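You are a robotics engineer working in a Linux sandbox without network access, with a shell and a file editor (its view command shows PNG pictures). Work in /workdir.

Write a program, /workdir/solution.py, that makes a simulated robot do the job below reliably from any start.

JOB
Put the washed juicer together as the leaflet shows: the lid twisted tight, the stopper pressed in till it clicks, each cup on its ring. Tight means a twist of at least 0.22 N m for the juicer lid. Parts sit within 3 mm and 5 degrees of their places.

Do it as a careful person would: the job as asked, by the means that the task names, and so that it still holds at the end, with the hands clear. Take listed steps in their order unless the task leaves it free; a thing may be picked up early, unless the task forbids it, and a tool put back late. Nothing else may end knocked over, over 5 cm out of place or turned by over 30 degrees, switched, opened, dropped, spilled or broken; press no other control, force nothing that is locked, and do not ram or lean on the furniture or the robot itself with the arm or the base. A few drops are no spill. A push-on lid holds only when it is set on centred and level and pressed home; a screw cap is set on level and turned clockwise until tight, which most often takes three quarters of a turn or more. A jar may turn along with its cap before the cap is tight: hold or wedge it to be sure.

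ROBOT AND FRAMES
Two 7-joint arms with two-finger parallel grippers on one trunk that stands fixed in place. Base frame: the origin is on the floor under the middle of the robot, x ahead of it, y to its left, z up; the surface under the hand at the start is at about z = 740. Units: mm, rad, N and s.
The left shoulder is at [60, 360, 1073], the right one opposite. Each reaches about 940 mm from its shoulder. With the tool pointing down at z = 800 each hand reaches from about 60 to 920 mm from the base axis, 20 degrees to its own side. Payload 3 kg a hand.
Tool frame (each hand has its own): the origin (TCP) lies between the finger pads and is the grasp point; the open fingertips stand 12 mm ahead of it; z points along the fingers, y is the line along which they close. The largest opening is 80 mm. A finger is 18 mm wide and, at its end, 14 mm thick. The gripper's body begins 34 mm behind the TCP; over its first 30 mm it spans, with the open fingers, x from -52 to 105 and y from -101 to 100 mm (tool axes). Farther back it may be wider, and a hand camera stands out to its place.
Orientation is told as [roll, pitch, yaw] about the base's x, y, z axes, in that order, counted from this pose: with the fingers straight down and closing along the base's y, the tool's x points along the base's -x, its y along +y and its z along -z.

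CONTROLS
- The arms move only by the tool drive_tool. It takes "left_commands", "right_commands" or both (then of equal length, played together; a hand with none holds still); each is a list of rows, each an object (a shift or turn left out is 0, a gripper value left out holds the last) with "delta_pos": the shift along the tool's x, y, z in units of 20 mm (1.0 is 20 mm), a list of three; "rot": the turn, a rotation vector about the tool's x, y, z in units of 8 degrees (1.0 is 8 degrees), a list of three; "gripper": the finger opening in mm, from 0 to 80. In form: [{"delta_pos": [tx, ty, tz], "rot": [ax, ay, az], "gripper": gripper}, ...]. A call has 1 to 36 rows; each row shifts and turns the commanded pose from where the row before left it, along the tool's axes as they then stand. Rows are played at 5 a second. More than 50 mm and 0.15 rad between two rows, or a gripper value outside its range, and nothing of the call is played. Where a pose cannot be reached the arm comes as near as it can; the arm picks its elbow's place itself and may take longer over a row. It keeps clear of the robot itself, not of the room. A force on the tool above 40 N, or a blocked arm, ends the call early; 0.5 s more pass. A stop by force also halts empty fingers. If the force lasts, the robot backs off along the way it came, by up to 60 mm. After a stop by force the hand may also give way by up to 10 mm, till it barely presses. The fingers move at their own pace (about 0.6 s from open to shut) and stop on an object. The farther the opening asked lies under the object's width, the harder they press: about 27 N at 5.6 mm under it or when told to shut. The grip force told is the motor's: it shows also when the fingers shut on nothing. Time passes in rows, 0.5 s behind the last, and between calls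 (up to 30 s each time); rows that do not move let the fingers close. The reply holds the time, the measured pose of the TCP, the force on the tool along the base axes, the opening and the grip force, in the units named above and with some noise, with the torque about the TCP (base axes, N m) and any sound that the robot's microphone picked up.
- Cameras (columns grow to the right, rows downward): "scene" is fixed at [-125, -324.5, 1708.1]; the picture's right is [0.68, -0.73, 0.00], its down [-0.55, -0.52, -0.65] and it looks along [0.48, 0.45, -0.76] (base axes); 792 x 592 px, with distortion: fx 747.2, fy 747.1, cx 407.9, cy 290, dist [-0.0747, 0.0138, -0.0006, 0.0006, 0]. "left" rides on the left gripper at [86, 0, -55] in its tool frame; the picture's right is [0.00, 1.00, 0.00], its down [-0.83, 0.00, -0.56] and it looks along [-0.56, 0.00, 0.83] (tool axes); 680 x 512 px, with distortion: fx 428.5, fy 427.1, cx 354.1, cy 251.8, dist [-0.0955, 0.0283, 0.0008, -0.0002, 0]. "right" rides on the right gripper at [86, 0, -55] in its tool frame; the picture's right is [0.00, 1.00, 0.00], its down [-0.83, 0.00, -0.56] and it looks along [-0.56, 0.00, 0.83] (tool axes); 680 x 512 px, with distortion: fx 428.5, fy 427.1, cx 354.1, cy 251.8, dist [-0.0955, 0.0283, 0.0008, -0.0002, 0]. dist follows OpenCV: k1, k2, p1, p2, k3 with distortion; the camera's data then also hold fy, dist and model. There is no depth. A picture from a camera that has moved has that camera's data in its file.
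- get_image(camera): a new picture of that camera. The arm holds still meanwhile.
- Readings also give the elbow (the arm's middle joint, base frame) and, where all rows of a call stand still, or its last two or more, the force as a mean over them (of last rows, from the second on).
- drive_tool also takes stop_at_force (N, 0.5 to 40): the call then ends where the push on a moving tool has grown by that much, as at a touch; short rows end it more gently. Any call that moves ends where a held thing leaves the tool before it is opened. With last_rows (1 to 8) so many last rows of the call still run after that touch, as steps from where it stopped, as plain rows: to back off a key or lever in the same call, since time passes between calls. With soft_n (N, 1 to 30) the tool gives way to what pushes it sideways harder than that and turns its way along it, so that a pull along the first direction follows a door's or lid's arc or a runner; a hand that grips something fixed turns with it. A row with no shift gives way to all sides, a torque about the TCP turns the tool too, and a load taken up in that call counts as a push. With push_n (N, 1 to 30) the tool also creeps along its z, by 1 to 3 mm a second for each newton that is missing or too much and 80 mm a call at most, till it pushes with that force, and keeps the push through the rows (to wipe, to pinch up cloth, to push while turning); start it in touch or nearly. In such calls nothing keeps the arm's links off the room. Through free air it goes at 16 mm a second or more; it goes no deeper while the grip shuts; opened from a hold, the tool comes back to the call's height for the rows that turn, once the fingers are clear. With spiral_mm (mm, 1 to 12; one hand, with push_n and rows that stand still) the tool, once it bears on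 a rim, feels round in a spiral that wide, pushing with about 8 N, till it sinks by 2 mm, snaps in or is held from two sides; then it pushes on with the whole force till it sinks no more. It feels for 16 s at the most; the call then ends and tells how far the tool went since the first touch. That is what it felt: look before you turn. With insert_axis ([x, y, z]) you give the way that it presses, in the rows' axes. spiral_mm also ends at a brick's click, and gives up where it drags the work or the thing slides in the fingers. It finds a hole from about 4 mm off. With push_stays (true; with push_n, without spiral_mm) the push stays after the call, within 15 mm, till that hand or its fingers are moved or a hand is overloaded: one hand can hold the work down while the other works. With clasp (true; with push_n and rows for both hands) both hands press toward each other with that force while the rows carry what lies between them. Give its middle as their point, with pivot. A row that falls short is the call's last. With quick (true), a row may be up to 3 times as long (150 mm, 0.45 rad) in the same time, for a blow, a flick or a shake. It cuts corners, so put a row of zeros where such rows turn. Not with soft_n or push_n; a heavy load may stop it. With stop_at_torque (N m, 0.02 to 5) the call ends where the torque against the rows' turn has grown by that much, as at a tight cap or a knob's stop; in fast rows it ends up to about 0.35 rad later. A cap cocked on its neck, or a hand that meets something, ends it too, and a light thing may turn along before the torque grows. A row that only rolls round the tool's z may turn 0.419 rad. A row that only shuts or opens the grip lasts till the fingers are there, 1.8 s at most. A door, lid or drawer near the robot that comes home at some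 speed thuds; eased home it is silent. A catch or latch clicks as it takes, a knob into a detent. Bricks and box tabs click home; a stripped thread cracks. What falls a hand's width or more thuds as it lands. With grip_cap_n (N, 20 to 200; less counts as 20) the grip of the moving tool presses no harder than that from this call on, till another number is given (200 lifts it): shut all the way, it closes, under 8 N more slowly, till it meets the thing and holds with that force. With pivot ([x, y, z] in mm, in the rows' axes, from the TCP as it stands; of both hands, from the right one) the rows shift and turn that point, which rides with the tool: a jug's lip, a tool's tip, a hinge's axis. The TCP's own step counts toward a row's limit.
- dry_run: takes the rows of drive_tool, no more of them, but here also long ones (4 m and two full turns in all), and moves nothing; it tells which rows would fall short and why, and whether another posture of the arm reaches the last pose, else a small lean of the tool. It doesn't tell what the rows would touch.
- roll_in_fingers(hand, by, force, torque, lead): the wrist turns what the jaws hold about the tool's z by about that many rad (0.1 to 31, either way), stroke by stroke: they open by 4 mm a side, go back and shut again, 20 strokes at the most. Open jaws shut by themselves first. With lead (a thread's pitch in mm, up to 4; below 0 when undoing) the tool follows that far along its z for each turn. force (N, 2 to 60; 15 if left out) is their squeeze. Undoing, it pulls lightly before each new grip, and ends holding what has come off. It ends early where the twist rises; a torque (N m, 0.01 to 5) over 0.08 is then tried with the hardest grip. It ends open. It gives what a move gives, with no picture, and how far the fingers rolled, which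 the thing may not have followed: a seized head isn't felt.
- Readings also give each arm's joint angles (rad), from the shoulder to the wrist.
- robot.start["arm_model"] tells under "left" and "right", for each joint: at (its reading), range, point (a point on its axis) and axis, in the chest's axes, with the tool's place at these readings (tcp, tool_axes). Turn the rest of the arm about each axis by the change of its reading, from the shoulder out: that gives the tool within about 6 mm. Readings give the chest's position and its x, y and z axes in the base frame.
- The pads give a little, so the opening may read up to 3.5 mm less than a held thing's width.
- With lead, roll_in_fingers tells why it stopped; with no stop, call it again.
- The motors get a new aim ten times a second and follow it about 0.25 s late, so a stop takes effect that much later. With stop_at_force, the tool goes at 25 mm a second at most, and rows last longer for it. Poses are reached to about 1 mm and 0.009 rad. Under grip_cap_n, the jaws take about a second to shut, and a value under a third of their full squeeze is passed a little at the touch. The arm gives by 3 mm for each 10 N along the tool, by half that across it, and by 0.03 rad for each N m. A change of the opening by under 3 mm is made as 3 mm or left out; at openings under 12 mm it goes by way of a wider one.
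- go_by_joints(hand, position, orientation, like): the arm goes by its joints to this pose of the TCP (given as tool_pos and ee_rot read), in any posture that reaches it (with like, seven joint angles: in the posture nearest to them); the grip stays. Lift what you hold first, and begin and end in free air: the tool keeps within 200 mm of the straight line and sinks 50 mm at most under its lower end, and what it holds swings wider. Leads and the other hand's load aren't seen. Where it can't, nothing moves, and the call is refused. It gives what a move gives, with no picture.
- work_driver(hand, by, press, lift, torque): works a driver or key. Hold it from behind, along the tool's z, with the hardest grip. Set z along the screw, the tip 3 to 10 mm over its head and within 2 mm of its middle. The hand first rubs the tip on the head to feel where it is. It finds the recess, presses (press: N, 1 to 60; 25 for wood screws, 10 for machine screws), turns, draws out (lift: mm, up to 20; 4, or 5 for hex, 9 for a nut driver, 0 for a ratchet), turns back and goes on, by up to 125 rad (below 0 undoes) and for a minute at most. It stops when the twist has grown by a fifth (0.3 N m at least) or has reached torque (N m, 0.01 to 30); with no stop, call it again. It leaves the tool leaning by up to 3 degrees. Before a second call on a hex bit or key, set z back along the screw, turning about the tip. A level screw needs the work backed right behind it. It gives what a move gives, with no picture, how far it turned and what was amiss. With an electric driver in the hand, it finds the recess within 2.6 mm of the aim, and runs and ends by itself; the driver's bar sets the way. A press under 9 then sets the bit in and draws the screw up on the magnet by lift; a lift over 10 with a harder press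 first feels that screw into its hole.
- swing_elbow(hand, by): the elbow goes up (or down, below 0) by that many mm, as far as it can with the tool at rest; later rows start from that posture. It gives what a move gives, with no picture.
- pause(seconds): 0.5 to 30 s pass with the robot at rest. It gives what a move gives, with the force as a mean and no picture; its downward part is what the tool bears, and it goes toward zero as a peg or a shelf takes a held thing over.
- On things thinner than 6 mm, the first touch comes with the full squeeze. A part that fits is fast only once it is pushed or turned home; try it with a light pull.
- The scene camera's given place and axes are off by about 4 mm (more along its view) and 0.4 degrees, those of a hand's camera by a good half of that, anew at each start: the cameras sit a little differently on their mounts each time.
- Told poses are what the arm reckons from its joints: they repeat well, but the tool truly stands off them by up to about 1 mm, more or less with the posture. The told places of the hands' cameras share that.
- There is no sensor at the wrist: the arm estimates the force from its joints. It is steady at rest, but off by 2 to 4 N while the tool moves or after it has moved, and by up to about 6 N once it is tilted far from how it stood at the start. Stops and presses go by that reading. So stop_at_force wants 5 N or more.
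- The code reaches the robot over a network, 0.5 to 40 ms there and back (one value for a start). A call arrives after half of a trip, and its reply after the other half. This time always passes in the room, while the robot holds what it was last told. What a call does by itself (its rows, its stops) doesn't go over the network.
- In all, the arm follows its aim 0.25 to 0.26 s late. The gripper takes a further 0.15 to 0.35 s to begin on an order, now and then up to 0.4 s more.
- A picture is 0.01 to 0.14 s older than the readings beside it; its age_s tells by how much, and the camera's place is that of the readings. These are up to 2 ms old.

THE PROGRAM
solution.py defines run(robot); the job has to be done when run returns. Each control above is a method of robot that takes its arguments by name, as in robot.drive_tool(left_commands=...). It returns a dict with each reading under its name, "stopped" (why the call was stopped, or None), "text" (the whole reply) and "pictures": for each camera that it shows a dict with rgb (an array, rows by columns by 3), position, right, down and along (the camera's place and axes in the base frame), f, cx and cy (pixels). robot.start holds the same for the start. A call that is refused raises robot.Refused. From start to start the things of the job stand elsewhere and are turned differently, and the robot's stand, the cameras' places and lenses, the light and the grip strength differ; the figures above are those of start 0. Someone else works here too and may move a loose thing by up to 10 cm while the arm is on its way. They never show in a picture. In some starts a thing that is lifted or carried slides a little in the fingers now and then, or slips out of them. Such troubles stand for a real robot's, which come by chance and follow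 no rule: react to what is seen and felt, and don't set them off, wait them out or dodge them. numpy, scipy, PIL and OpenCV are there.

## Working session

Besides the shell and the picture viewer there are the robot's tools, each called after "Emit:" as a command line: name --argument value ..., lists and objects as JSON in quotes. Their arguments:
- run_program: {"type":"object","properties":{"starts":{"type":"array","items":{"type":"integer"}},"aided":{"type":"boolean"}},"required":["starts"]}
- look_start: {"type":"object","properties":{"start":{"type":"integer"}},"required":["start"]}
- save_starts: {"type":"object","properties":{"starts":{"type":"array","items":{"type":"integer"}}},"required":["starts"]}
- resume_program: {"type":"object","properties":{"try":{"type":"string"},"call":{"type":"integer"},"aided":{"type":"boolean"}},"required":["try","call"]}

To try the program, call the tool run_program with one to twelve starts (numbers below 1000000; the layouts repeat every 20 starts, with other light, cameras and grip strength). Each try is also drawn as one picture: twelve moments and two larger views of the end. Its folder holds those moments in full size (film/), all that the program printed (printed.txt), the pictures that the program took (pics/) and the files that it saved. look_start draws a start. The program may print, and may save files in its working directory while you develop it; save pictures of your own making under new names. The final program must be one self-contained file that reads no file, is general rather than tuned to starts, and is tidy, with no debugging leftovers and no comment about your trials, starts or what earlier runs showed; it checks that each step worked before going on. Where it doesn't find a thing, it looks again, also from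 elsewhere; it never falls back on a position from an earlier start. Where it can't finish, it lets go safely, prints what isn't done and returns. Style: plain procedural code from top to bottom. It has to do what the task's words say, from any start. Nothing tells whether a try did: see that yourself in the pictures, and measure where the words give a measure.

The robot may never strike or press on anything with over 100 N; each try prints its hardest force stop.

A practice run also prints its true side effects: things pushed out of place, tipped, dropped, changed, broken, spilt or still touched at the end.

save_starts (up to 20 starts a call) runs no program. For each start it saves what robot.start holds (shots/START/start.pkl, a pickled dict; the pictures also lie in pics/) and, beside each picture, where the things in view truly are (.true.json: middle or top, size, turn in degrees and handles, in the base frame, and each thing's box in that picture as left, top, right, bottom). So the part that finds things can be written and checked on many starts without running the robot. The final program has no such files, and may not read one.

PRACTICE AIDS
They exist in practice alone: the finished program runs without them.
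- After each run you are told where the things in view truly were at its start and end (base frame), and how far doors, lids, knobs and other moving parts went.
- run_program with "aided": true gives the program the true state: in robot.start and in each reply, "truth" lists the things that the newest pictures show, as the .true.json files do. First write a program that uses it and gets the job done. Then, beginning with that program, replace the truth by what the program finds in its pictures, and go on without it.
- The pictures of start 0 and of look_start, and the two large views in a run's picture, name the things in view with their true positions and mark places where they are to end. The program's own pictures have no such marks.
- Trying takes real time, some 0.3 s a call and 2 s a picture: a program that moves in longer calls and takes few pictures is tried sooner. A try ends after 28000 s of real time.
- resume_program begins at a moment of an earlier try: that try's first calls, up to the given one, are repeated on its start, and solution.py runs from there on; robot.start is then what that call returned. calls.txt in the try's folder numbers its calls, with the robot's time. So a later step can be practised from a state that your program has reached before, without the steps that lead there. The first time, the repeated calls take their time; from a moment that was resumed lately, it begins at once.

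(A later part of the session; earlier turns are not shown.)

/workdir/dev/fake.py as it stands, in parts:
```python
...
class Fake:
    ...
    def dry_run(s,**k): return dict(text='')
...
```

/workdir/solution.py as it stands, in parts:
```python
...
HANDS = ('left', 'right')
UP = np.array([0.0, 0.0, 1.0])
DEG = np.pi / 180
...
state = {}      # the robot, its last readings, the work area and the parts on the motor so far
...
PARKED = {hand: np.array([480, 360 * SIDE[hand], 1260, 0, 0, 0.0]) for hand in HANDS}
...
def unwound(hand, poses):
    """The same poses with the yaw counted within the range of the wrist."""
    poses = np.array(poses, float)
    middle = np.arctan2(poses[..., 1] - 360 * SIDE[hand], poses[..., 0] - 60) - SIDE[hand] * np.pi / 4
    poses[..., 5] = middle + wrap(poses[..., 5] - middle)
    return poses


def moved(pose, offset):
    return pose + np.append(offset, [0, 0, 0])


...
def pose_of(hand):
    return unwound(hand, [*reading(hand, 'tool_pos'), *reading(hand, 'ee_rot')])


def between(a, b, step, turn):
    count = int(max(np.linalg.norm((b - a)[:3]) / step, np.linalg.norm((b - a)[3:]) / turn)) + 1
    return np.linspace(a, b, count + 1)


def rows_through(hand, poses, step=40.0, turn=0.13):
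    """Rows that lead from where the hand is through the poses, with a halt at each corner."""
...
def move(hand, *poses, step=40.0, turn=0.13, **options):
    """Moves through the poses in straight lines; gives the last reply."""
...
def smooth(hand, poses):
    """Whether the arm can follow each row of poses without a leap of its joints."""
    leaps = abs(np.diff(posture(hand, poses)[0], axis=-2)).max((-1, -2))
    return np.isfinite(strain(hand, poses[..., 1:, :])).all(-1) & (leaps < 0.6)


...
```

Emit:
run_program --starts '[61,63,85,66,67,72]' --aided true

```text
start 61: the program ran to its end; ended at 792 s after 637 calls; force stops 0; side effects: none; picture: runs/031_start61/film.png
truly, at the start (base frame, mm): juicer motor middle [536.0, 108.0, 803.0], turned -98.0 degrees; juicer bowl middle [690.0, 415.0, 765.0], turned -118.0 degrees; shaft seal middle [336.0, -111.0, 746.0], turned 107.0 degrees; sweeper cage middle [341.0, 234.0, 767.0], turned -150.0 degrees; juice strainer middle [450.0, 390.0, 772.0], turned -52.0 degrees; juicer auger middle [302.0, 119.0, 777.0], turned 89.0 degrees; feed hopper middle [498.0, -328.0, 762.0], turned -68.0 degrees; food pusher middle [308.0, 36.0, 784.0], turned 18.0 degrees; pulp gate middle [468.0, 292.0, 756.0], turned 54.0 degrees; juice cup middle [449.0, 518.0, 778.0], turned -92.0 degrees; pulp cup middle [463.0, -203.0, 778.0], turned -43.0 degrees; juicer lid middle [612.0, -135.0, 787.0], turned 104.0 degrees; spout stopper middle [374.0, -253.0, 752.0], turned 101.0 degrees; juicer leaflet middle [802.0, 22.0, 873.0], turned -90.0 degrees
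truly, at the end (base frame, mm): juicer motor middle [536.0, 108.0, 803.0], turned -98.0 degrees; juicer bowl middle [532.0, 111.0, 860.0], turned -100.0 degrees; sweeper cage middle [536.0, 107.0, 866.0], turned 154.0 degrees; juice strainer middle [535.0, 107.0, 871.0], turned -122.0 degrees; juicer auger middle [536.0, 108.0, 885.0], turned 80.0 degrees; feed hopper middle [535.0, 108.0, 980.0], turned -138.0 degrees; food pusher middle [535.0, 108.0, 971.0], turned 8.0 degrees; pulp gate middle [520.0, 27.0, 864.0], turned -100.0 degrees; juice cup middle [551.0, 206.0, 785.0], turned 35.0 degrees; pulp cup middle [522.0, 9.0, 785.0], turned -111.0 degrees; juicer lid middle [535.0, 108.0, 922.0], turned -86.0 degrees; spout stopper middle [551.0, 195.0, 865.0], turned 17.0 degrees
drops ['gate']
Trouble: the gate is not in the left hand
The juicer is put together.
calls 637 looks 99 cpu 125

start 63: the program ran to its end; ended at 536 s after 401 calls; force stops 0; side effects: none; picture: runs/031_start63/film.png
truly, at the start (base frame, mm): juicer motor middle [518.0, 47.0, 803.0], turned -88.0 degrees; juicer bowl middle [595.0, 347.0, 765.0], turned -85.0 degrees; shaft seal middle [317.0, 69.0, 746.0], turned -78.0 degrees; sweeper cage middle [412.0, 297.0, 767.0], turned -90.0 degrees; juice strainer middle [455.0, 407.0, 772.0], turned 174.0 degrees; juicer auger middle [476.0, -350.0, 777.0], turned -97.0 degrees; feed hopper middle [642.0, -343.0, 762.0], turned -63.0 degrees; food pusher middle [480.0, -262.0, 784.0], turned 22.0 degrees; pulp gate middle [740.0, -212.0, 756.0], turned 28.0 degrees; juice cup middle [564.0, 513.0, 778.0], turned 70.0 degrees; pulp cup middle [606.0, -158.0, 778.0], turned -52.0 degrees; juicer lid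 middle [333.0, -154.0, 787.0], turned 96.0 degrees; spout stopper middle [625.0, 106.0, 752.0], turned 138.0 degrees; juicer leaflet middle [806.0, 56.0, 873.0], turned -91.0 degrees
truly, at the end (base frame, mm): juicer motor middle [518.0, 47.0, 803.0], turned -88.0 degrees; juicer bowl middle [514.0, 49.0, 860.0], turned -88.0 degrees; sweeper cage middle [517.0, 46.0, 866.0], turned -149.0 degrees; juice strainer middle [517.0, 47.0, 871.0], turned -140.0 degrees; juicer auger middle [518.0, 47.0, 885.0], turned -95.0 degrees; feed hopper middle [642.0, -343.0, 762.0], turned -63.0 degrees; food pusher middle [480.0, -262.0, 784.0], turned 22.0 degrees; pulp gate middle [800.0, -162.0, 747.0], turned -91.0 degrees; juice cup middle [564.0, 513.0, 778.0], turned 70.0 degrees; pulp cup middle [606.0, -158.0, 778.0], turned -52.0 degrees; juicer lid middle [518.0, 46.0, 922.0], turned -83.0 degrees; spout stopper middle [625.0, 106.0, 752.0], turned 138.0 degrees
drops ['gate']
Trouble: the seal is not where it was
Trouble: the gate is not in the right hand
Trouble: no hand can get at the gate
Trouble: no hand can get at the gate
Trouble: no hand can get at the gate
Trouble: no hand can get at the gate
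Trouble: no hand can get at the gate
Trouble: no hand can get at the gate
Trouble: no hand can get at the gate
Not done: gate, stopper, hopper, pusher, pulp cup, juice cup
calls 401 looks 65 cpu 111

start 85: the program ran to its end; ended at 931 s after 625 calls; force stops 0; side effects: none; picture: runs/031_start85/film.png
truly, at the start (base frame, mm): juicer motor middle [626.0, -21.0, 803.0], turned -90.0 degrees; juicer bowl middle [716.0, 300.0, 765.0], turned -112.0 degrees; shaft seal middle [411.0, 142.0, 746.0], turned 143.0 degrees; sweeper cage middle [558.0, 257.0, 767.0], turned 99.0 degrees; juice strainer middle [500.0, 452.0, 772.0], turned -91.0 degrees; juicer auger middle [406.0, -13.0, 777.0], turned -141.0 degrees; feed hopper middle [618.0, -442.0, 762.0], turned 71.0 degrees; food pusher middle [392.0, -216.0, 784.0], turned -176.0 degrees; pulp gate middle [725.0, -10.0, 756.0], turned 26.0 degrees; juice cup middle [430.0, 265.0, 778.0], turned -53.0 degrees; pulp cup middle [536.0, -318.0, 778.0], turned 12.0 degrees; juicer lid middle [663.0, -265.0, 787.0], turned 80.0 degrees; spout stopper middle [474.0, 134.0, 752.0], turned 65.0 degrees; stopper block middle [485.0, 0.0, 749.0], turned -90.0 degrees
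truly, at the end (base frame, mm): juicer motor middle [626.0, -21.0, 803.0], turned -90.0 degrees; juicer bowl middle [622.0, -19.0, 860.0], turned -90.0 degrees; sweeper cage middle [626.0, -23.0, 866.0], turned 129.0 degrees; juice strainer middle [626.0, -23.0, 871.0], turned 57.0 degrees; juicer auger middle [625.0, -22.0, 885.0], turned -144.0 degrees; feed hopper middle [618.0, -442.0, 762.0], turned 71.0 degrees; food pusher middle [392.0, -216.0, 784.0], turned -176.0 degrees; pulp gate middle [756.0, -64.0, 745.0], turned -133.0 degrees; juice cup middle [430.0, 265.0, 778.0], turned -53.0 degrees; pulp cup middle [536.0, -318.0, 778.0], turned 12.0 degrees; juicer lid middle [625.0, -22.0, 922.0], turned -100.0 degrees; spout stopper middle [474.0, 134.0, 752.0], turned 65.0 degrees
drops ['gate']
Trouble: the gate is not in the right hand
Trouble: the seal is not in the right hand
Trouble: no hand can bring the gate to its seat
Trouble: no hand can get at the gate
Trouble: no hand can get at the gate
Trouble: no hand can get at the gate
Trouble: no hand can get at the gate
Trouble: no hand can get at the gate
Trouble: no hand can get at the gate
Trouble: no hand can get at the gate
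Not done: gate, stopper, hopper, pusher, pulp cup, juice cup
calls 625 looks 104 cpu 233

start 66: the program ran to its end; ended at 993 s after 803 calls; force stops 0; side effects: none; picture: runs/031_start66/film.png
truly, at the start (base frame, mm): juicer motor middle [528.0, -15.0, 803.0], turned -89.0 degrees; juicer bowl middle [575.0, 342.0, 765.0], turned -94.0 degrees; shaft seal middle [311.0, 233.0, 746.0], turned -86.0 degrees; sweeper cage middle [348.0, 129.0, 767.0], turned 160.0 degrees; juice strainer middle [398.0, 384.0, 772.0], turned 111.0 degrees; juicer auger middle [387.0, -130.0, 777.0], turned 84.0 degrees; feed hopper middle [459.0, -422.0, 762.0], turned 94.0 degrees; food pusher middle [375.0, -231.0, 784.0], turned -73.0 degrees; pulp gate middle [630.0, -99.0, 756.0], turned -168.0 degrees; juice cup middle [608.0, 499.0, 778.0], turned -8.0 degrees; pulp cup middle [480.0, -236.0, 778.0], turned -57.0 degrees; juicer lid middle [597.0, -266.0, 787.0], turned 83.0 degrees; spout stopper middle [290.0, 2.0, 752.0], turned -96.0 degrees; juicer leaflet middle [772.0, 40.0, 873.0], turned -94.0 degrees; stopper block middle [385.0, 0.0, 749.0], turned -90.0 degrees
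truly, at the end (base frame, mm): juicer motor middle [528.0, -15.0, 803.0], turned -89.0 degrees; juicer bowl middle [523.0, -13.0, 860.0], turned -90.0 degrees; sweeper cage middle [527.0, -14.0, 866.0], turned 159.0 degrees; juice strainer middle [526.0, -15.0, 871.0], turned 52.0 degrees; juicer auger middle [527.0, -15.0, 885.0], turned 86.0 degrees; feed hopper middle [526.0, -15.0, 980.0], turned 155.0 degrees; food pusher middle [526.0, -16.0, 972.0], turned -73.0 degrees; pulp gate middle [527.0, -97.0, 864.0], turned -90.0 degrees; juice cup middle [527.0, 85.0, 785.0], turned 53.0 degrees; pulp cup middle [527.0, -114.0, 785.0], turned -131.0 degrees; juicer lid middle [527.0, -15.0, 922.0], turned -97.0 degrees; spout stopper middle [527.0, 73.0, 865.0], turned 56.0 degrees
drops ['juice cup']
Trouble: the seal is not in the right hand
Trouble: the stopper does not go on to its seat
Trouble: the juice cup is not in the left hand
The juicer is put together.
calls 803 looks 128 cpu 146

start 67: the program ran to its end; ended at 772 s after 680 calls; force stops 1, the hardest at 40 N; side effects: none; picture: runs/031_start67/film.png
truly, at the start (base frame, mm): juicer motor middle [512.0, 45.0, 803.0], turned -92.0 degrees; juicer bowl middle [597.0, 325.0, 765.0], turned -112.0 degrees; shaft seal middle [334.0, -54.0, 746.0], turned -166.0 degrees; sweeper cage middle [343.0, 191.0, 767.0], turned -141.0 degrees; juice strainer middle [447.0, 358.0, 772.0], turned 84.0 degrees; juicer auger middle [320.0, -417.0, 777.0], turned 59.0 degrees; feed hopper middle [616.0, -390.0, 762.0], turned 175.0 degrees; food pusher middle [464.0, -340.0, 784.0], turned -124.0 degrees; pulp gate middle [388.0, -14.0, 756.0], turned 179.0 degrees; juice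 cup middle [418.0, 493.0, 778.0], turned 52.0 degrees; pulp cup middle [426.0, -224.0, 778.0], turned -53.0 degrees; juicer lid middle [555.0, -222.0, 787.0], turned 88.0 degrees; spout stopper middle [624.0, 18.0, 752.0], turned 166.0 degrees; juicer leaflet middle [768.0, -74.0, 873.0], turned -92.0 degrees; stopper block middle [385.0, 50.0, 749.0], turned -90.0 degrees
truly, at the end (base frame, mm): juicer motor middle [512.0, 45.0, 803.0], turned -92.0 degrees; juicer bowl middle [508.0, 47.0, 860.0], turned -93.0 degrees; sweeper cage middle [511.0, 43.0, 866.0], turned -143.0 degrees; juice strainer middle [511.0, 44.0, 871.0], turned 36.0 degrees; juicer auger middle [512.0, 44.0, 885.0], turned -30.0 degrees; feed hopper middle [616.0, -390.0, 762.0], turned 175.0 degrees; food pusher middle [464.0, -340.0, 784.0], turned -124.0 degrees; pulp gate middle [507.0, -38.0, 864.0], turned 88.0 degrees; juice cup middle [418.0, 493.0, 778.0], turned 52.0 degrees; pulp cup middle [426.0, -224.0, 778.0], turned -53.0 degrees; juicer lid middle [512.0, 44.0, 922.0], turned -94.0 degrees; spout stopper middle [355.0, -63.0, 751.0], turned -29.0 degrees
Trouble: the left hand was stopped on its way
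Trouble: the left hand was stopped on its way
drops ['stopper']
Trouble: the stopper is not in the left hand
Trouble: no clear way for the left hand
Trouble: no clear way for the left hand
Trouble: no clear way for the left hand
Trouble: no clear way for the left hand
Trouble: no clear way for the left hand
Trouble: no clear way for the left hand
Trouble: no clear way for the left hand
Not done: stopper, hopper, pusher, pulp cup, juice cup
calls 680 looks 97 cpu 152

start 72: the program ran to its end; ended at 1050 s after 788 calls; force stops 0; side effects: none; picture: runs/031_start72/film.png
truly, at the start (base frame, mm): juicer motor middle [741.0, 106.0, 803.0], turned -90.0 degrees; juicer bowl middle [936.0, 383.0, 765.0], turned -88.0 degrees; shaft seal middle [492.0, -86.0, 746.0], turned -62.0 degrees; sweeper cage middle [547.0, 223.0, 767.0], turned -130.0 degrees; juice strainer middle [576.0, 469.0, 772.0], turned 89.0 degrees; juicer auger middle [650.0, -151.0, 777.0], turned 88.0 degrees; feed hopper middle [661.0, -402.0, 762.0], turned 139.0 degrees; food pusher middle [545.0, -158.0, 784.0], turned -3.0 degrees; pulp gate middle [569.0, -80.0, 756.0], turned -158.0 degrees; juice cup middle [613.0, 364.0, 778.0], turned -129.0 degrees; pulp cup middle [760.0, -289.0, 778.0], turned -100.0 degrees; juicer lid middle [780.0, -169.0, 787.0], turned 79.0 degrees; spout stopper middle [595.0, -261.0, 752.0], turned 78.0 degrees; stopper block middle [585.0, 50.0, 749.0], turned -90.0 degrees; juicer leaflet middle [968.0, -26.0, 873.0], turned -93.0 degrees
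truly, at the end (base frame, mm): juicer motor middle [741.0, 106.0, 803.0], turned -90.0 degrees; juicer bowl middle [737.0, 108.0, 860.0], turned -91.0 degrees; sweeper cage middle [740.0, 106.0, 866.0], turned -97.0 degrees; juice strainer middle [741.0, 105.0, 871.0], turned -1.0 degrees; juicer auger middle [741.0, 106.0, 885.0], turned 84.0 degrees; feed hopper middle [740.0, 106.0, 980.0], turned 150.0 degrees; food pusher middle [740.0, 105.0, 972.0], turned -3.0 degrees; pulp gate middle [738.0, 23.0, 864.0], turned 89.0 degrees; juice cup middle [742.0, 206.0, 785.0], turned 50.0 degrees; pulp cup middle [740.0, 6.0, 785.0], turned 79.0 degrees; juicer lid middle [740.0, 106.0, 922.0], turned -103.0 degrees; spout stopper middle [742.0, 194.0, 865.0], turned 177.0 degrees
drops ['stopper']
Trouble: the bowl is not in the left hand
Trouble: the bowl is not where it was
Trouble: the stopper is not in the right hand
The juicer is put together.
calls 788 looks 124 cpu 180
```

```bash
cd /workdir; for s in 61 63 85 66 67 72; do echo "=== $s  J: $(grep -c ' J ' runs/031_start$s/log.txt) leant: $(grep -c leant runs/031_start$s/log.txt) maxey: $(grep '\. l ' runs/031_start$s/log.txt | sed 's/.* ey \([-0-9]*\) .*/\1/' | sort -n | tail -1) min r ey: $(grep '\. r ' runs/031_start$s/log.txt | sed 's/.* ey \([-0-9]*\) .*/\1/' | sort -n | head -1)"; grep -E '!!!|leant' runs/031_start$s/log.txt | cut -c1-260 | head -8; done
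```

```text
=== 61  J: 9 leant: 0 maxey: 419 min r ey: -378
 314  389.6 !!! DROPPED gate
 315  391.6 !!! move_on_table the gate is not in the left hand
=== 63  J: 8 leant: 0 maxey: 392 min r ey: -393
 128  170.4 !!! reach_for the seal is not where it was
 360  472.1 !!! DROPPED gate
 393  508.9 !!! move_on_table no hand can get at the gate
 394  514.2 !!! move_on_table no hand can get at the gate
 395  517.8 !!! move_on_table no hand can get at the gate
 396  521.6 !!! move_on_table no hand can get at the gate
 397  525.6 !!! move_on_table no hand can get at the gate
 398  529.6 !!! move_on_table no hand can get at the gate
=== 85  J: 17 leant: 0 maxey: 397 min r ey: -408
  87  111.3 !!! DROPPED gate
  88  113.3 !!! move_on_table the gate is not in the right hand
 202  269.6 !!! take the seal is not in the right hand
 619  889.5 !!! move_on_table no hand can get at the gate
 620  897.8 !!! move_on_table no hand can get at the gate
 621  904.7 !!! move_on_table no hand can get at the gate
 622  911.6 !!! move_on_table no hand can get at the gate
 622  911.6 !!! move_on_table no hand can get at the gate
=== 66  J: 17 leant: 0 maxey: 403 min r ey: -391
 174  226.7 !!! take the seal is not in the right hand
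 527  644.2 !!! lower the stopper does not go on to its seat
 705  864.0 !!! DROPPED juice cup
=== 67  J: 11 leant: 3 maxey: 502 min r ey: -369
  88  121.8      . l 20 [504.8, 139.5, 942.0] [0.5, -3.5, -51.0] F [0.6, 0.7, 0.3] Tz 0.05 w 24.1 0.1 el 202 ey 492 q13 [-1.07, 1.54]  the left forearm leant on something, up to 136 N | hardest press of base, trunk or arm so far: 130 N | stops so far: 1 | stop
  88  121.8 !!! travel the left hand was stopped on its way
  89  124.8      . l 5 [504.5, 139.0, 1002.5] [0.5, -3.5, -51.1] F [1.0, -0.9, -0.2] Tz -0.2 w 24.1 0.0 el 202 ey 502 q13 [-1.2, 1.74]  the left forearm leant on something, up to 9 N | hardest press of base, trunk or arm so far: 130 N | stops so far: 1
  91  126.6      . l 9 [506.8, 143.6, 1003.0] [0.7, -3.4, -49.2] F [0.8, -0.3, 0.1] Tz -0.13 w 24.1 0.1 el 185 ey 491 q13 [-1.23, 1.74]  the left forearm leant on something, up to 46 N | hardest press of base, trunk or arm so far: 130 N | stops so far: 2 | sto
  91  126.6 !!! travel the left hand was stopped on its way
 430  558.1 !!! DROPPED stopper
 431  560.1 !!! move_on_table the stopper is not in the left hand
 602  758.7 !!! travel no clear way for the left hand
=== 72  J: 15 leant: 0 maxey: 450 min r ey: -406
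 111  144.8 !!! set_aside the bowl is not in the left hand
 133  184.0 !!! reach_for the bowl is not where it was
 489  650.7 !!! DROPPED stopper
 490  652.8 !!! move_on_table the stopper is not in the right hand
```

```bash
cd /workdir; awk '$1>=40 && $1<=100' runs/031_start67/log.txt | grep -v search | cut -c1-200 | sed 's/F \[[^]]*\] Tz [^ ]* //'; grep -n "leant" runs/031_start67/log.txt | head -1 | cut -c150-600
```

```text
  40   34.8 travel right
  42   37.6      . r 10 [639.8, -338.7, 1084.5] [-0.1, 0.3, 0.4] w 80.1 0.1 el 2 ey -358 q13 [-0.06, 0.1]  
  43   38.3      . r 1 [640.5, -340.1, 1085.0] [-0.3, -0.2, -0.1] w 80.1 0.0 el 2 ey -358 q13 [-0.06, 0.1]  
  44   38.3 travel right
  46   39.9      . r 3 [639.4, -340.4, 1084.7] [0.4, 22.1, 0.0] w 80.1 0.2 el 7 ey -362 q13 [-0.05, 0.1]  
  47   39.9 travel right
  49   42.4      . r 5 [451.6, -340.4, 1085.2] [0.0, 27.8, 0.3] w 80.1 0.1 el 5 ey -354 q13 [-0.06, 0.09]  
  50   43.9      . r 1 [448.4, -340.7, 1085.2] [-0.2, 28.2, -0.1] w 80.1 0.1 el 5 ey -354 q13 [-0.06, 0.09]  
  51   43.9 travel right
  53   44.9      . r 1 [448.4, -340.7, 1085.2] [-0.2, 28.2, -0.1] w 80.1 0.1 el 5 ey -354 q13 [-0.06, 0.09]  
  54   46.7      . r 6 [450.5, -119.6, 1084.5] [-0.2, 28.0, -0.1] w 80.1 0.0 el 1 ey -324 q13 [0.14, 0.32]  
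  55   46.7 travel right
  57   48.4      . r 5 [639.5, -120.2, 1084.9] [0.2, 22.2, 0.3] w 80.1 0.2 el 21 ey -303 q13 [0.16, 0.26]  
  58   49.2      . r 1 [640.4, -120.5, 1084.3] [-0.1, 21.7, -0.4] w 80.1 0.1 el 21 ey -304 q13 [0.16, 0.26]  
  59   49.2 travel right
  61   50.6      . r 3 [640.2, -119.3, 1084.9] [0.3, 0.2, 0.1] w 80.1 0.1 el 14 ey -315 q13 [0.16, 0.25]  
  62   51.4      . r 1 [639.5, -120.5, 1084.8] [0.3, 0.0, 0.2] w 80.1 0.1 el 14 ey -315 q13 [0.16, 0.25]  
  63   51.4 travel right
  65   54.7      . r 13 [558.9, -259.3, 1084.8] [-0.3, 0.4, 90.1] w 80.1 0.1 el 7 ey -345 q13 [0.02, 0.18]  
  66   55.5      . r 1 [561.1, -259.7, 1085.0] [0.1, 0.2, 89.9] w 80.1 0.1 el 6 ey -345 q13 [0.02, 0.18]  
  67   55.5 find auger
  67   55.5 travel right
  69   88.7      . r 13 [479.4, -360.2, 1084.8] [0.3, -0.2, -0.3] w 80.1 0.0 el 25 ey -335 q13 [-0.2, 0.18]  
  70   90.2      . r 5 [480.1, -359.6, 1261.3] [0.0, 0.1, -0.1] w 80.1 0.1 el 27 ey -333 q13 [-0.23, 0.18]  
  70   90.2 travel left
  71   90.2    dry run refused left [421.1, -315.2, 940.0, 0.0, -0.2, -2.4] left hand would fall short: row 7, 8 (row 7: the arm would meet the other arm; short by 45.0 mm and 0.157 rad; another postu
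  72   90.2    dry run refused left [421.1, -315.2, 940.0, 0.0, -0.2, -2.4] left hand would fall short: row 7 (row 7: the arm would meet the other arm; short by 18.0 mm and 0.07 rad; another posture o
  74   92.5      . l 8 [480.2, 358.2, 960.3] [0.3, 0.3, -0.3] w 80.1 0.0 el 18 ey 342 q13 [-0.26, 0.27]  
  75   97.0      . l 19 [421.9, -316.2, 961.4] [0.2, -10.0, -135.0] w 80.1 0.0 el 74 ey 150 q13 [0.62, 0.68]  
  76   97.7      . l 1 [421.9, -313.7, 941.0] [0.1, -10.0, -135.0] w 80.1 0.1 el 77 ey 150 q13 [0.62, 0.67]  
  77   97.7 travel left
  79   99.8      . l 7 [319.2, -273.4, 939.9] [0.0, -10.0, -89.8] w 80.1 0.0 el 70 ey 186 q13 [0.67, 0.56]  
  80  100.6      . l 1 [319.1, -273.6, 939.8] [0.0, -10.0, -90.0] w 80.1 0.1 el 72 ey 186 q13 [0.67, 0.56]  
  81  100.6 travel left
  83  101.5      . l 1 [318.8, -273.6, 940.9] [0.0, -10.0, -90.1] w 80.1 0.0 el 71 ey 186 q13 [0.67, 0.56]  
  84  104.5      . l 7 [218.5, -314.8, 940.2] [-0.1, -9.7, -44.8] w 80.1 0.0 el 157 ey 167 q13 [0.52, 1.06]  
  85  104.5    fallen auger q 0.24 tilt 122 ERR [0.1, -3.1, -6.7] yaw 0.0 truetilt 0 age 0 spots [[317.0, -427.0], [329.0, -455.0], [329.0, -399.0], [297.0, -451.0]] cpu 7
  85  104.5 ===== make_room bowl cpu 78
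  85  104.5 ===== make_room seal cpu 78
  85  104.5 ===== make_room cage cpu 78
  85  104.5 ===== make_room strainer cpu 79
  85  104.5 ===== make_room auger cpu 79
  85  104.5 ===== make_room lid cpu 79
  85  104.5 ===== make_room gate cpu 80
  85  104.5 ===== make_room stopper cpu 80
  85  104.5 ===== make_room hopper cpu 80
  85  104.5 ===== make_room pusher cpu 81
  85  104.5 ===== make_room pulp cup cpu 81
  85  104.5 ===== make_room juice cup cpu 81
  85  104.5 ===== put_on bowl cpu 81
  85  104.5 take bowl ('left', (40, 3, 0, 48.25), 0, 1, 60)
  85  104.5 reach_for bowl left
  86  117.2      . l 1 [218.3, -314.7, 940.1] [-0.1, -9.6, -45.1] w 24.1 0.1 el 158 ey 168 q13 [0.52, 1.06]  
  86  117.2 travel left
  88  121.8      . l 20 [504.8, 139.5, 942.0] [0.5, -3.5, -51.0] w 24.1 0.1 el 202 ey 492 q13 [-1.07, 1.54]  the left forearm leant on something, up to 136 N | hardest press 
  88  121.8 !!! travel the left hand was stopped on its way
  88  121.8 recover
  89  124.8      . l 5 [504.5, 139.0, 1002.5] [0.5, -3.5, -51.1] w 24.1 0.0 el 202 ey 502 q13 [-1.2, 1.74]  the left forearm leant on something, up to 9 N | hardest press o
  89  124.8 take bowl ('left', (40, 3, 0, 48.25), 0, 1, 120)
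  89  124.8 reach_for bowl left
  89  124.8 travel left
  91  126.6      . l 9 [506.8, 143.6, 1003.0] [0.7, -3.4, -49.2] w 24.1 0.1 el 185 ey 491 q13 [-1.23, 1.74]  the left forearm leant on something, up to 46 N | hardest press
  91  126.6 !!! travel the left hand was stopped on its way
  91  126.6 recover
  92  129.5      . l 5 [506.2, 144.2, 1062.6] [0.7, -3.4, -49.2] w 24.1 0.0 el 189 ey 502 q13 [-1.31, 1.9]  hardest press of base, trunk or arm so far: 130 N | stops so f
  92  129.5 take bowl ('left', (40, 3, 0, 48.25), 0, -1, 120)
  92  129.5 reach_for bowl left
  92  129.5 travel left
  94  130.4      . l 1 [506.4, 144.1, 1024.8] [0.7, -3.3, -49.2] w 24.1 0.0 el 186 ey 495 q13 [-1.26, 1.81]  hardest press of base, trunk or arm so far: 130 N | stops so fa
  95  131.2      . l 0 [506.5, 144.0, 1025.1] [0.7, -3.4, -49.2] w 24.1 0.0 el 187 ey 496 q13 [-1.26, 1.81] J hardest press of base, trunk or arm so far: 130 N | stops so f
  96  133.3      . l 8 [604.9, 272.5, 1024.8] [-0.2, 0.0, 8.6] w 24.1 0.0 el 123 ey 461 q13 [-1.21, 1.47]  hardest press of base, trunk or arm so far: 130 N | stops so far:
  97  134.7      . l 0 [604.7, 272.7, 1024.4] [-0.4, 0.2, 8.6] w 24.1 0.1 el 32 ey 376 q13 [-0.89, 1.07] J hardest press of base, trunk or arm so far: 130 N | stops so far
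  98  136.3      . l 0 [604.6, 273.0, 1024.2] [0.0, 0.1, 8.6] w 24.1 0.1 el 10 ey 354 q13 [-0.35, 0.51] J hardest press of base, trunk or arm so far: 130 N | stops so far: 
  99  137.6      . l 0 [604.9, 272.5, 1024.8] [0.0, 0.1, 8.6] w 24.1 0.2 el 6 ey 350 q13 [-0.16, 0.32] J hardest press of base, trunk or arm so far: 130 N | stops so far: 2
 100  139.1      . l 5 [606.2, 272.2, 855.2] [-0.2, -0.1, 8.6] w 24.1 0.1 el 30 ey 360 q13 [-0.11, 0.26]  hardest press of base, trunk or arm so far: 130 N | stops so far: 2
orearm leant on something, up to 136 N | hardest press of base, trunk or arm so far: 130 N | stops so far: 1 | stopped in row 16 (left hand)
```

```bash
cd /workdir; grep -E 'search|fallen' runs/031_start67/log.txt | head -24 | cut -c1-150; ls runs | grep -E 'start(7|27|47|67)$'; grep -hE 'search auger' runs/*_start{27,47,67}/log.txt | cut -c1-120
```

```text
  67   55.5    search motor q 0.56 [511.3, 45.1] ERR [-0.7, 0.1, 0.1] yaw -0.2 truetilt 0 age 0
  67   55.5    search leaflet q 0.77 [768.4, -74.1] ERR [0.4, -0.1, 1.8] yaw 0.4 truetilt 0 age 0
  67   55.5    search block q 0.61 [385.0, 49.7] ERR [0.0, -0.3, -0.5] yaw -0.1 truetilt 0 age 12
  67   55.5    search hopper q 0.76 [615.5, -390.3] ERR [-0.5, -0.3, 0.4] yaw 0.0 truetilt 0 age 0
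  67   55.5    search bowl q 0.62 [599.1, 320.5] ERR [-0.0, -0.7, -0.5] yaw 0.5 truetilt 0 age 0
  67   55.5    search seal q 0.79 [333.6, -54.6] ERR [-0.4, -0.6, 0.3] yaw 0.0 truetilt 0 age 0
  67   55.5    search gate q 0.83 [388.3, -14.3] ERR [0.3, -0.3, -0.3] yaw 0.1 truetilt 0 age 0
  67   55.5    search stopper q 0.64 [624.3, 17.5] ERR [0.3, -0.5, 0.3] yaw 0.0 truetilt 0 age 0
  67   55.5    search auger q 0.39 [319.3, -417.1] ERR [-0.7, -0.1, 0.6] yaw 0.0 truetilt 0 age 0
  67   55.5    search cage q 0.76 [343.4, 190.6] ERR [0.4, -0.4, 0.3] yaw 0.0 truetilt 0 age 0
  67   55.5    search strainer q 0.68 [446.7, 357.5] ERR [-0.3, -0.5, 0.4] yaw 0.0 truetilt 0 age 0
  67   55.5    search lid q 0.61 [554.9, -223.1] ERR [-0.1, -1.1, 0.3] yaw 0.0 truetilt 0 age 0
  67   55.5    search pulp cup q 0.57 [425.3, -224.8] ERR [-0.7, -0.8, 0.2] yaw 0.0 truetilt 0 age 0
  67   55.5    search pusher q 0.53 [464.0, -340.3] ERR [-0.0, -0.3, 0.7] yaw 0.0 truetilt 0 age 0
  67   55.5    search juice cup q 0.58 [417.9, 492.5] ERR [-0.1, -0.5, 0.1] yaw 0.0 truetilt 0 age 0
  85  104.5    search auger q 0.59 [319.4, -417.4] ERR [-0.6, -0.4, 0.3] yaw 0.0 truetilt 0 age 0
  85  104.5    fallen auger q 0.24 tilt 122 ERR [0.1, -3.1, -6.7] yaw 0.0 truetilt 0 age 0 spots [[317.0, -427.0], [329.0, -455.0], [329.0, -399.0], [
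 445  573.8    search stopper q 0.05 [507.9, 188.5] ERR [88.9, 263.5, 1.0] yaw 0.0 truetilt 90 age 0
 445  573.8    fallen stopper q 0.12 tilt 89 ERR [151.8, 144.6, -0.5] yaw 0.0 truetilt 90 age 0 spots [[561.0, -92.0], [605.0, -128.0], [577.0, 8.0], 
 515  639.1    search stopper q 0.19 [421.9, -78.9] ERR [2.9, -3.9, 0.5] yaw 0.0 truetilt 90 age 0
 515  639.1    fallen stopper q 0.52 tilt 90 ERR [0.9, 0.1, -0.3] yaw 0.0 truetilt 90 age 0 spots [[418.0, -76.0], [426.0, -68.0], [430.0, -80.0], [41
 531  667.8    search stopper q 0.24 [422.8, -76.9] ERR [3.8, -1.9, -0.1] yaw 0.0 truetilt 90 age 0
 531  667.8    fallen stopper q 0.67 tilt 88 ERR [1.2, -0.0, -0.1] yaw 0.0 truetilt 90 age 0 spots [[420.0, -75.0]] cpu 1
 570  729.1    search stopper q 0.22 [351.7, -65.4] ERR [-3.3, -2.4, 0.9] yaw 0.0 truetilt 90 age 0
010_start27
028_start67
031_start67
  52   51.8    search auger q 0.40 [319.6, -416.3] ERR [-0.4, 0.7, 0.1] yaw 0.0 truetilt 0 age 0
  67  101.7    search auger q 0.60 [319.4, -417.4] ERR [-0.6, -0.4, -0.2] yaw 0.0 truetilt 0 age 0
  67   55.5    search auger q 0.39 [319.3, -417.1] ERR [-0.7, -0.1, 0.6] yaw 0.0 truetilt 0 age 0
  85  104.5    search auger q 0.59 [319.4, -417.4] ERR [-0.6, -0.4, 0.3] yaw 0.0 truetilt 0 age 0grep: runs/*_start27/log.txt: No such file or directory
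grep: runs/*_start47/log.txt: No such file or directory
```

```bash
cd /workdir; awk '$1>=425 && $1<=604' runs/031_start67/log.txt | sed 's/F \[[^]]*\] Tz [^ ]* //; s/hardest press.*//' | grep -vE '^ *[0-9]+ +[0-9.]+ +\. ' | cut -c1-170 | head -120
```

```text
 425  552.7 travel left
 430  558.1 !!! DROPPED stopper
 431  560.1 !!! move_on_table the stopper is not in the left hand
 431  560.1 recover
 432  563.1 find stopper
 433  564.3 travel left
 437  568.0 travel left
 441  570.9 travel left
 445  573.8    search stopper q 0.05 [507.9, 188.5] ERR [88.9, 263.5, 1.0] yaw 0.0 truetilt 90 age 0
 445  573.8    fallen stopper q 0.12 tilt 89 ERR [151.8, 144.6, -0.5] yaw 0.0 truetilt 90 age 0 spots [[561.0, -92.0], [605.0, -128.0], [577.0, 8.0], [577.0, 68.0]] cpu 7
 445  573.8 travel left
 450  586.0 travel left
 454  589.4 travel left
 458  591.5 travel left
 462  595.5 travel left
 466  598.2 travel left
 470  600.8 travel left
 474  603.1 travel left
 478  607.2 travel left
 482  613.8 travel right
 487  619.1 travel right
 491  622.7 travel right
 495  624.9 travel right
 499  627.6 travel right
 503  630.3 travel right
 507  632.8 travel right
 511  635.0 travel right
 515  639.1    search stopper q 0.19 [421.9, -78.9] ERR [2.9, -3.9, 0.5] yaw 0.0 truetilt 90 age 0
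 515  639.1    fallen stopper q 0.52 tilt 90 ERR [0.9, 0.1, -0.3] yaw 0.0 truetilt 90 age 0 spots [[418.0, -76.0], [426.0, -68.0], [430.0, -80.0], [414.0, -64.0]] cpu 11
 515  639.1 travel right
 521  660.5 travel right
 526  664.2 travel right
 531  667.8    search stopper q 0.24 [422.8, -76.9] ERR [3.8, -1.9, -0.1] yaw 0.0 truetilt 90 age 0
 531  667.8    fallen stopper q 0.67 tilt 88 ERR [1.2, -0.0, -0.1] yaw 0.0 truetilt 90 age 0 spots [[420.0, -75.0]] cpu 1
 531  667.8 move_on_table stopper
 531  667.8 take stopper ('right', (2.5, 11.6, 9, 0), -80, 0, 0)
 531  667.8 reach_for stopper right
 532  671.6 travel right
 537  675.9    fit stopper q 0.68 moved [-0.0, -0.2, 0.6] yaw 0.1 tilt 87.4 ERR [1.2, -0.1, 0.7] yaw 0.0 truetilt 90 age 0
 540  680.1    fit stopper q 0.71 moved [0.3, 0.0, 0.1] yaw -176.0 tilt 90.6 ERR [1.5, 0.0, 0.0] yaw 0.0 truetilt 90 age 0
 544  684.8 set_aside right
 544  684.8 travel right
 553  706.5 let_go right
 555  709.8 find stopper
 556  711.4 travel right
 562  723.3 travel right
 566  726.2 travel right
 570  729.1    search stopper q 0.22 [351.7, -65.4] ERR [-3.3, -2.4, 0.9] yaw 0.0 truetilt 90 age 0
 570  729.1    fallen stopper q 0.62 tilt 90 ERR [0.3, -1.1, -0.9] yaw 0.0 truetilt 90 age 0 spots [[355.0, -65.0], [363.0, -57.0], [347.0, -57.0], [363.0, -73.0]] cpu 5
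 570  729.1 travel right
 574  739.3 travel right
 579  743.2 travel right
 584  747.5    search stopper q 0.21 [348.3, -67.4] ERR [-6.7, -4.4, 1.3] yaw 0.0 truetilt 90 age 0
 584  747.5    fallen stopper q 0.66 tilt 90 ERR [0.2, -1.2, 0.1] yaw 0.0 truetilt 90 age 0 spots [[355.0, -64.0]] cpu 2
 584  747.5 move_on_table stopper
 584  747.5 take stopper ('left', (16.8, 22, 8.5, 0), -35, 0, 0)
 584  747.5 reach_for stopper left
 584  747.5 travel right
 590  758.7 travel left
 591  758.7    dry run refused left [317.2, -132.9, 801.9, -0.0, 1.0, -2.1] left hand would fall short: row 8 (row 8: the arm would meet the other arm; short by 57.0 mm a
 592  758.7    dry run refused left [317.2, -132.9, 801.9, -0.0, 1.0, -2.1] left hand would fall short: row 8 (row 8: the arm would meet the other arm; short by 73.0 mm a
 593  758.7    dry run refused left [317.2, -132.9, 801.9, -0.0, 1.0, -2.1] left hand would fall short: row 8 (row 8: the arm would meet the other arm; short by 41.0 mm a
 594  758.7    dry run refused left [317.2, -132.9, 801.9, -0.0, 1.0, -2.1] left hand would fall short: row 7 (row 7: the arm would meet the other arm; short by 6.0 mm an
 595  758.7    dry run refused left [317.2, -132.9, 801.9, -0.0, 1.0, -2.1] left hand would fall short: row 8 (row 8: the arm would meet the other arm; short by 24.0 mm a
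 596  758.7    dry run refused left [317.2, -132.9, 801.9, -0.0, 1.0, -2.1] left hand would fall short: row 8 (row 8: the arm would meet the other arm; short by 56.0 mm a
 597  758.7    dry run refused left [317.2, -132.9, 801.9, -0.0, 1.0, -2.1] left hand would fall short: row 8 (row 8: the arm would meet the other arm; short by 49.0 mm a
 598  758.7    dry run refused left [317.2, -132.9, 801.9, -0.0, 1.0, -2.1] left hand would fall short: row 8 (row 8: the arm would meet the other arm; short by 32.0 mm a
 599  758.7    dry run refused left [317.2, -132.9, 801.9, -0.0, 1.0, -2.1] left hand would fall short: row 12 (row 12: the arm would meet the other arm; short by 57.0 mm
 600  758.7    dry run refused left [317.2, -132.9, 801.9, -0.0, 1.0, -2.1] left hand would fall short: row 12 (row 12: the arm would meet the other arm; short by 57.0 mm
 601  758.7    dry run refused left [317.2, -132.9, 801.9, -0.0, 1.0, -2.1] left hand would fall short: row 12 (row 12: the arm would meet the other arm; short by 87.0 mm
 602  758.7    dry run refused left [317.2, -132.9, 801.9, -0.0, 1.0, -2.1] left hand would fall short: row 12 (row 12: the arm would meet the other arm; short by 87.0 mm
 602  758.7 !!! travel no clear way for the left hand
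 602  758.7 recover
 602  758.7 move_on_table stopper
 602  758.7 take stopper ('left', (2.5, 11.6, 9, 0), -30, 0, 0)
 602  758.7 reach_for stopper left
 603  760.9 travel left
 604  760.9    dry run refused left [316.0, -135.0, 802.6, -0.0, 1.1, -2.1] left hand would fall short: row 7, 8, 9 (row 7: the arm would meet the other arm; short by 3.0
```

```bash
cd /workdir; cat src/[a-e]_*.py > solution.py; cat >> solution.py <<'EOF'

def run(robot):
    import pickle
    state.update(robot=robot, readings=robot.start, area=(470, -470, 900), built=['motor'], failed=[], blocked=[], lost={}, snapped=False)
    for h in HANDS: move(h, PARKED[h])
    move('left', np.array([480,100,1000,0,0,0.]))
    R=np.random.default_rng(1); out=[]
    while len(out)<260:
        p=unwound('left',[R.uniform(230,450),R.uniform(-300,450) if R.random()<0.4 else R.uniform(-300,50),R.uniform(770,950),0,R.uniform(-25,62)*DEG,R.uniform(-4,4)])
        way=[np.array([480,p[1]/2,1000,0,0,unwound('left',[480,p[1]/2,1000,0,0,p[5]])[5]]),moved(p,100*UP),p]
        poses=np.vstack([between(a,b,15,0.12) for a,b in zip([pose_of('left'),*way],way)])
        if not smooth('left',poses): continue
        rows=[r for r in rows_through('left',way,100,0.5) if r]
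        t=robot.dry_run(left_commands=rows[:36])['text']
        out.append((way,len(rows),t))
    pickle.dump(out,open('probe.pkl','wb'))
EOF
```

```text
(no output)
```

Emit:
run_program --starts '[67]' --aided true

```text
start 67: the program ran to its end; ended at 14 s after 263 calls; force stops 0; side effects: none; picture: runs/032_start67/film.png
truly, at the start (base frame, mm): juicer motor middle [512.0, 45.0, 803.0], turned -92.0 degrees; juicer bowl middle [597.0, 325.0, 765.0], turned -112.0 degrees; shaft seal middle [334.0, -54.0, 746.0], turned -166.0 degrees; sweeper cage middle [343.0, 191.0, 767.0], turned -141.0 degrees; juice strainer middle [447.0, 358.0, 772.0], turned 84.0 degrees; juicer auger middle [320.0, -417.0, 777.0], turned 59.0 degrees; feed hopper middle [616.0, -390.0, 762.0], turned 175.0 degrees; food pusher middle [464.0, -340.0, 784.0], turned -124.0 degrees; pulp gate middle [388.0, -14.0, 756.0], turned 179.0 degrees; juice cup middle [418.0, 493.0, 778.0], turned 52.0 degrees; pulp cup middle [426.0, -224.0, 778.0], turned -53.0 degrees; juicer lid middle [555.0, -222.0, 787.0], turned 88.0 degrees; spout stopper middle [624.0, 18.0, 752.0], turned 166.0 degrees; juicer leaflet middle [768.0, -74.0, 873.0], turned -92.0 degrees; stopper block middle [385.0, 50.0, 749.0], turned -90.0 degrees
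truly, at the end (base frame, mm): juicer motor middle [512.0, 45.0, 803.0], turned -92.0 degrees; juicer bowl middle [597.0, 325.0, 765.0], turned -112.0 degrees; shaft seal middle [334.0, -54.0, 746.0], turned -166.0 degrees; sweeper cage middle [343.0, 191.0, 767.0], turned -141.0 degrees; juice strainer middle [447.0, 358.0, 772.0], turned 84.0 degrees; juicer auger middle [320.0, -417.0, 777.0], turned 59.0 degrees; feed hopper middle [616.0, -390.0, 762.0], turned 175.0 degrees; food pusher middle [464.0, -340.0, 784.0], turned -124.0 degrees; pulp gate middle [388.0, -14.0, 756.0], turned 179.0 degrees; juice cup middle [418.0, 493.0, 778.0], turned 52.0 degrees; pulp cup middle [426.0, -224.0, 778.0], turned -53.0 degrees; juicer lid middle [555.0, -222.0, 787.0], turned 88.0 degrees; spout stopper middle [624.0, 18.0, 752.0], turned 166.0 degrees; stopper block middle [385.0, 50.0, 749.0], turned -90.0 degrees; juicer leaflet middle [768.0, -74.0, 873.0], turned -92.0 degrees
```

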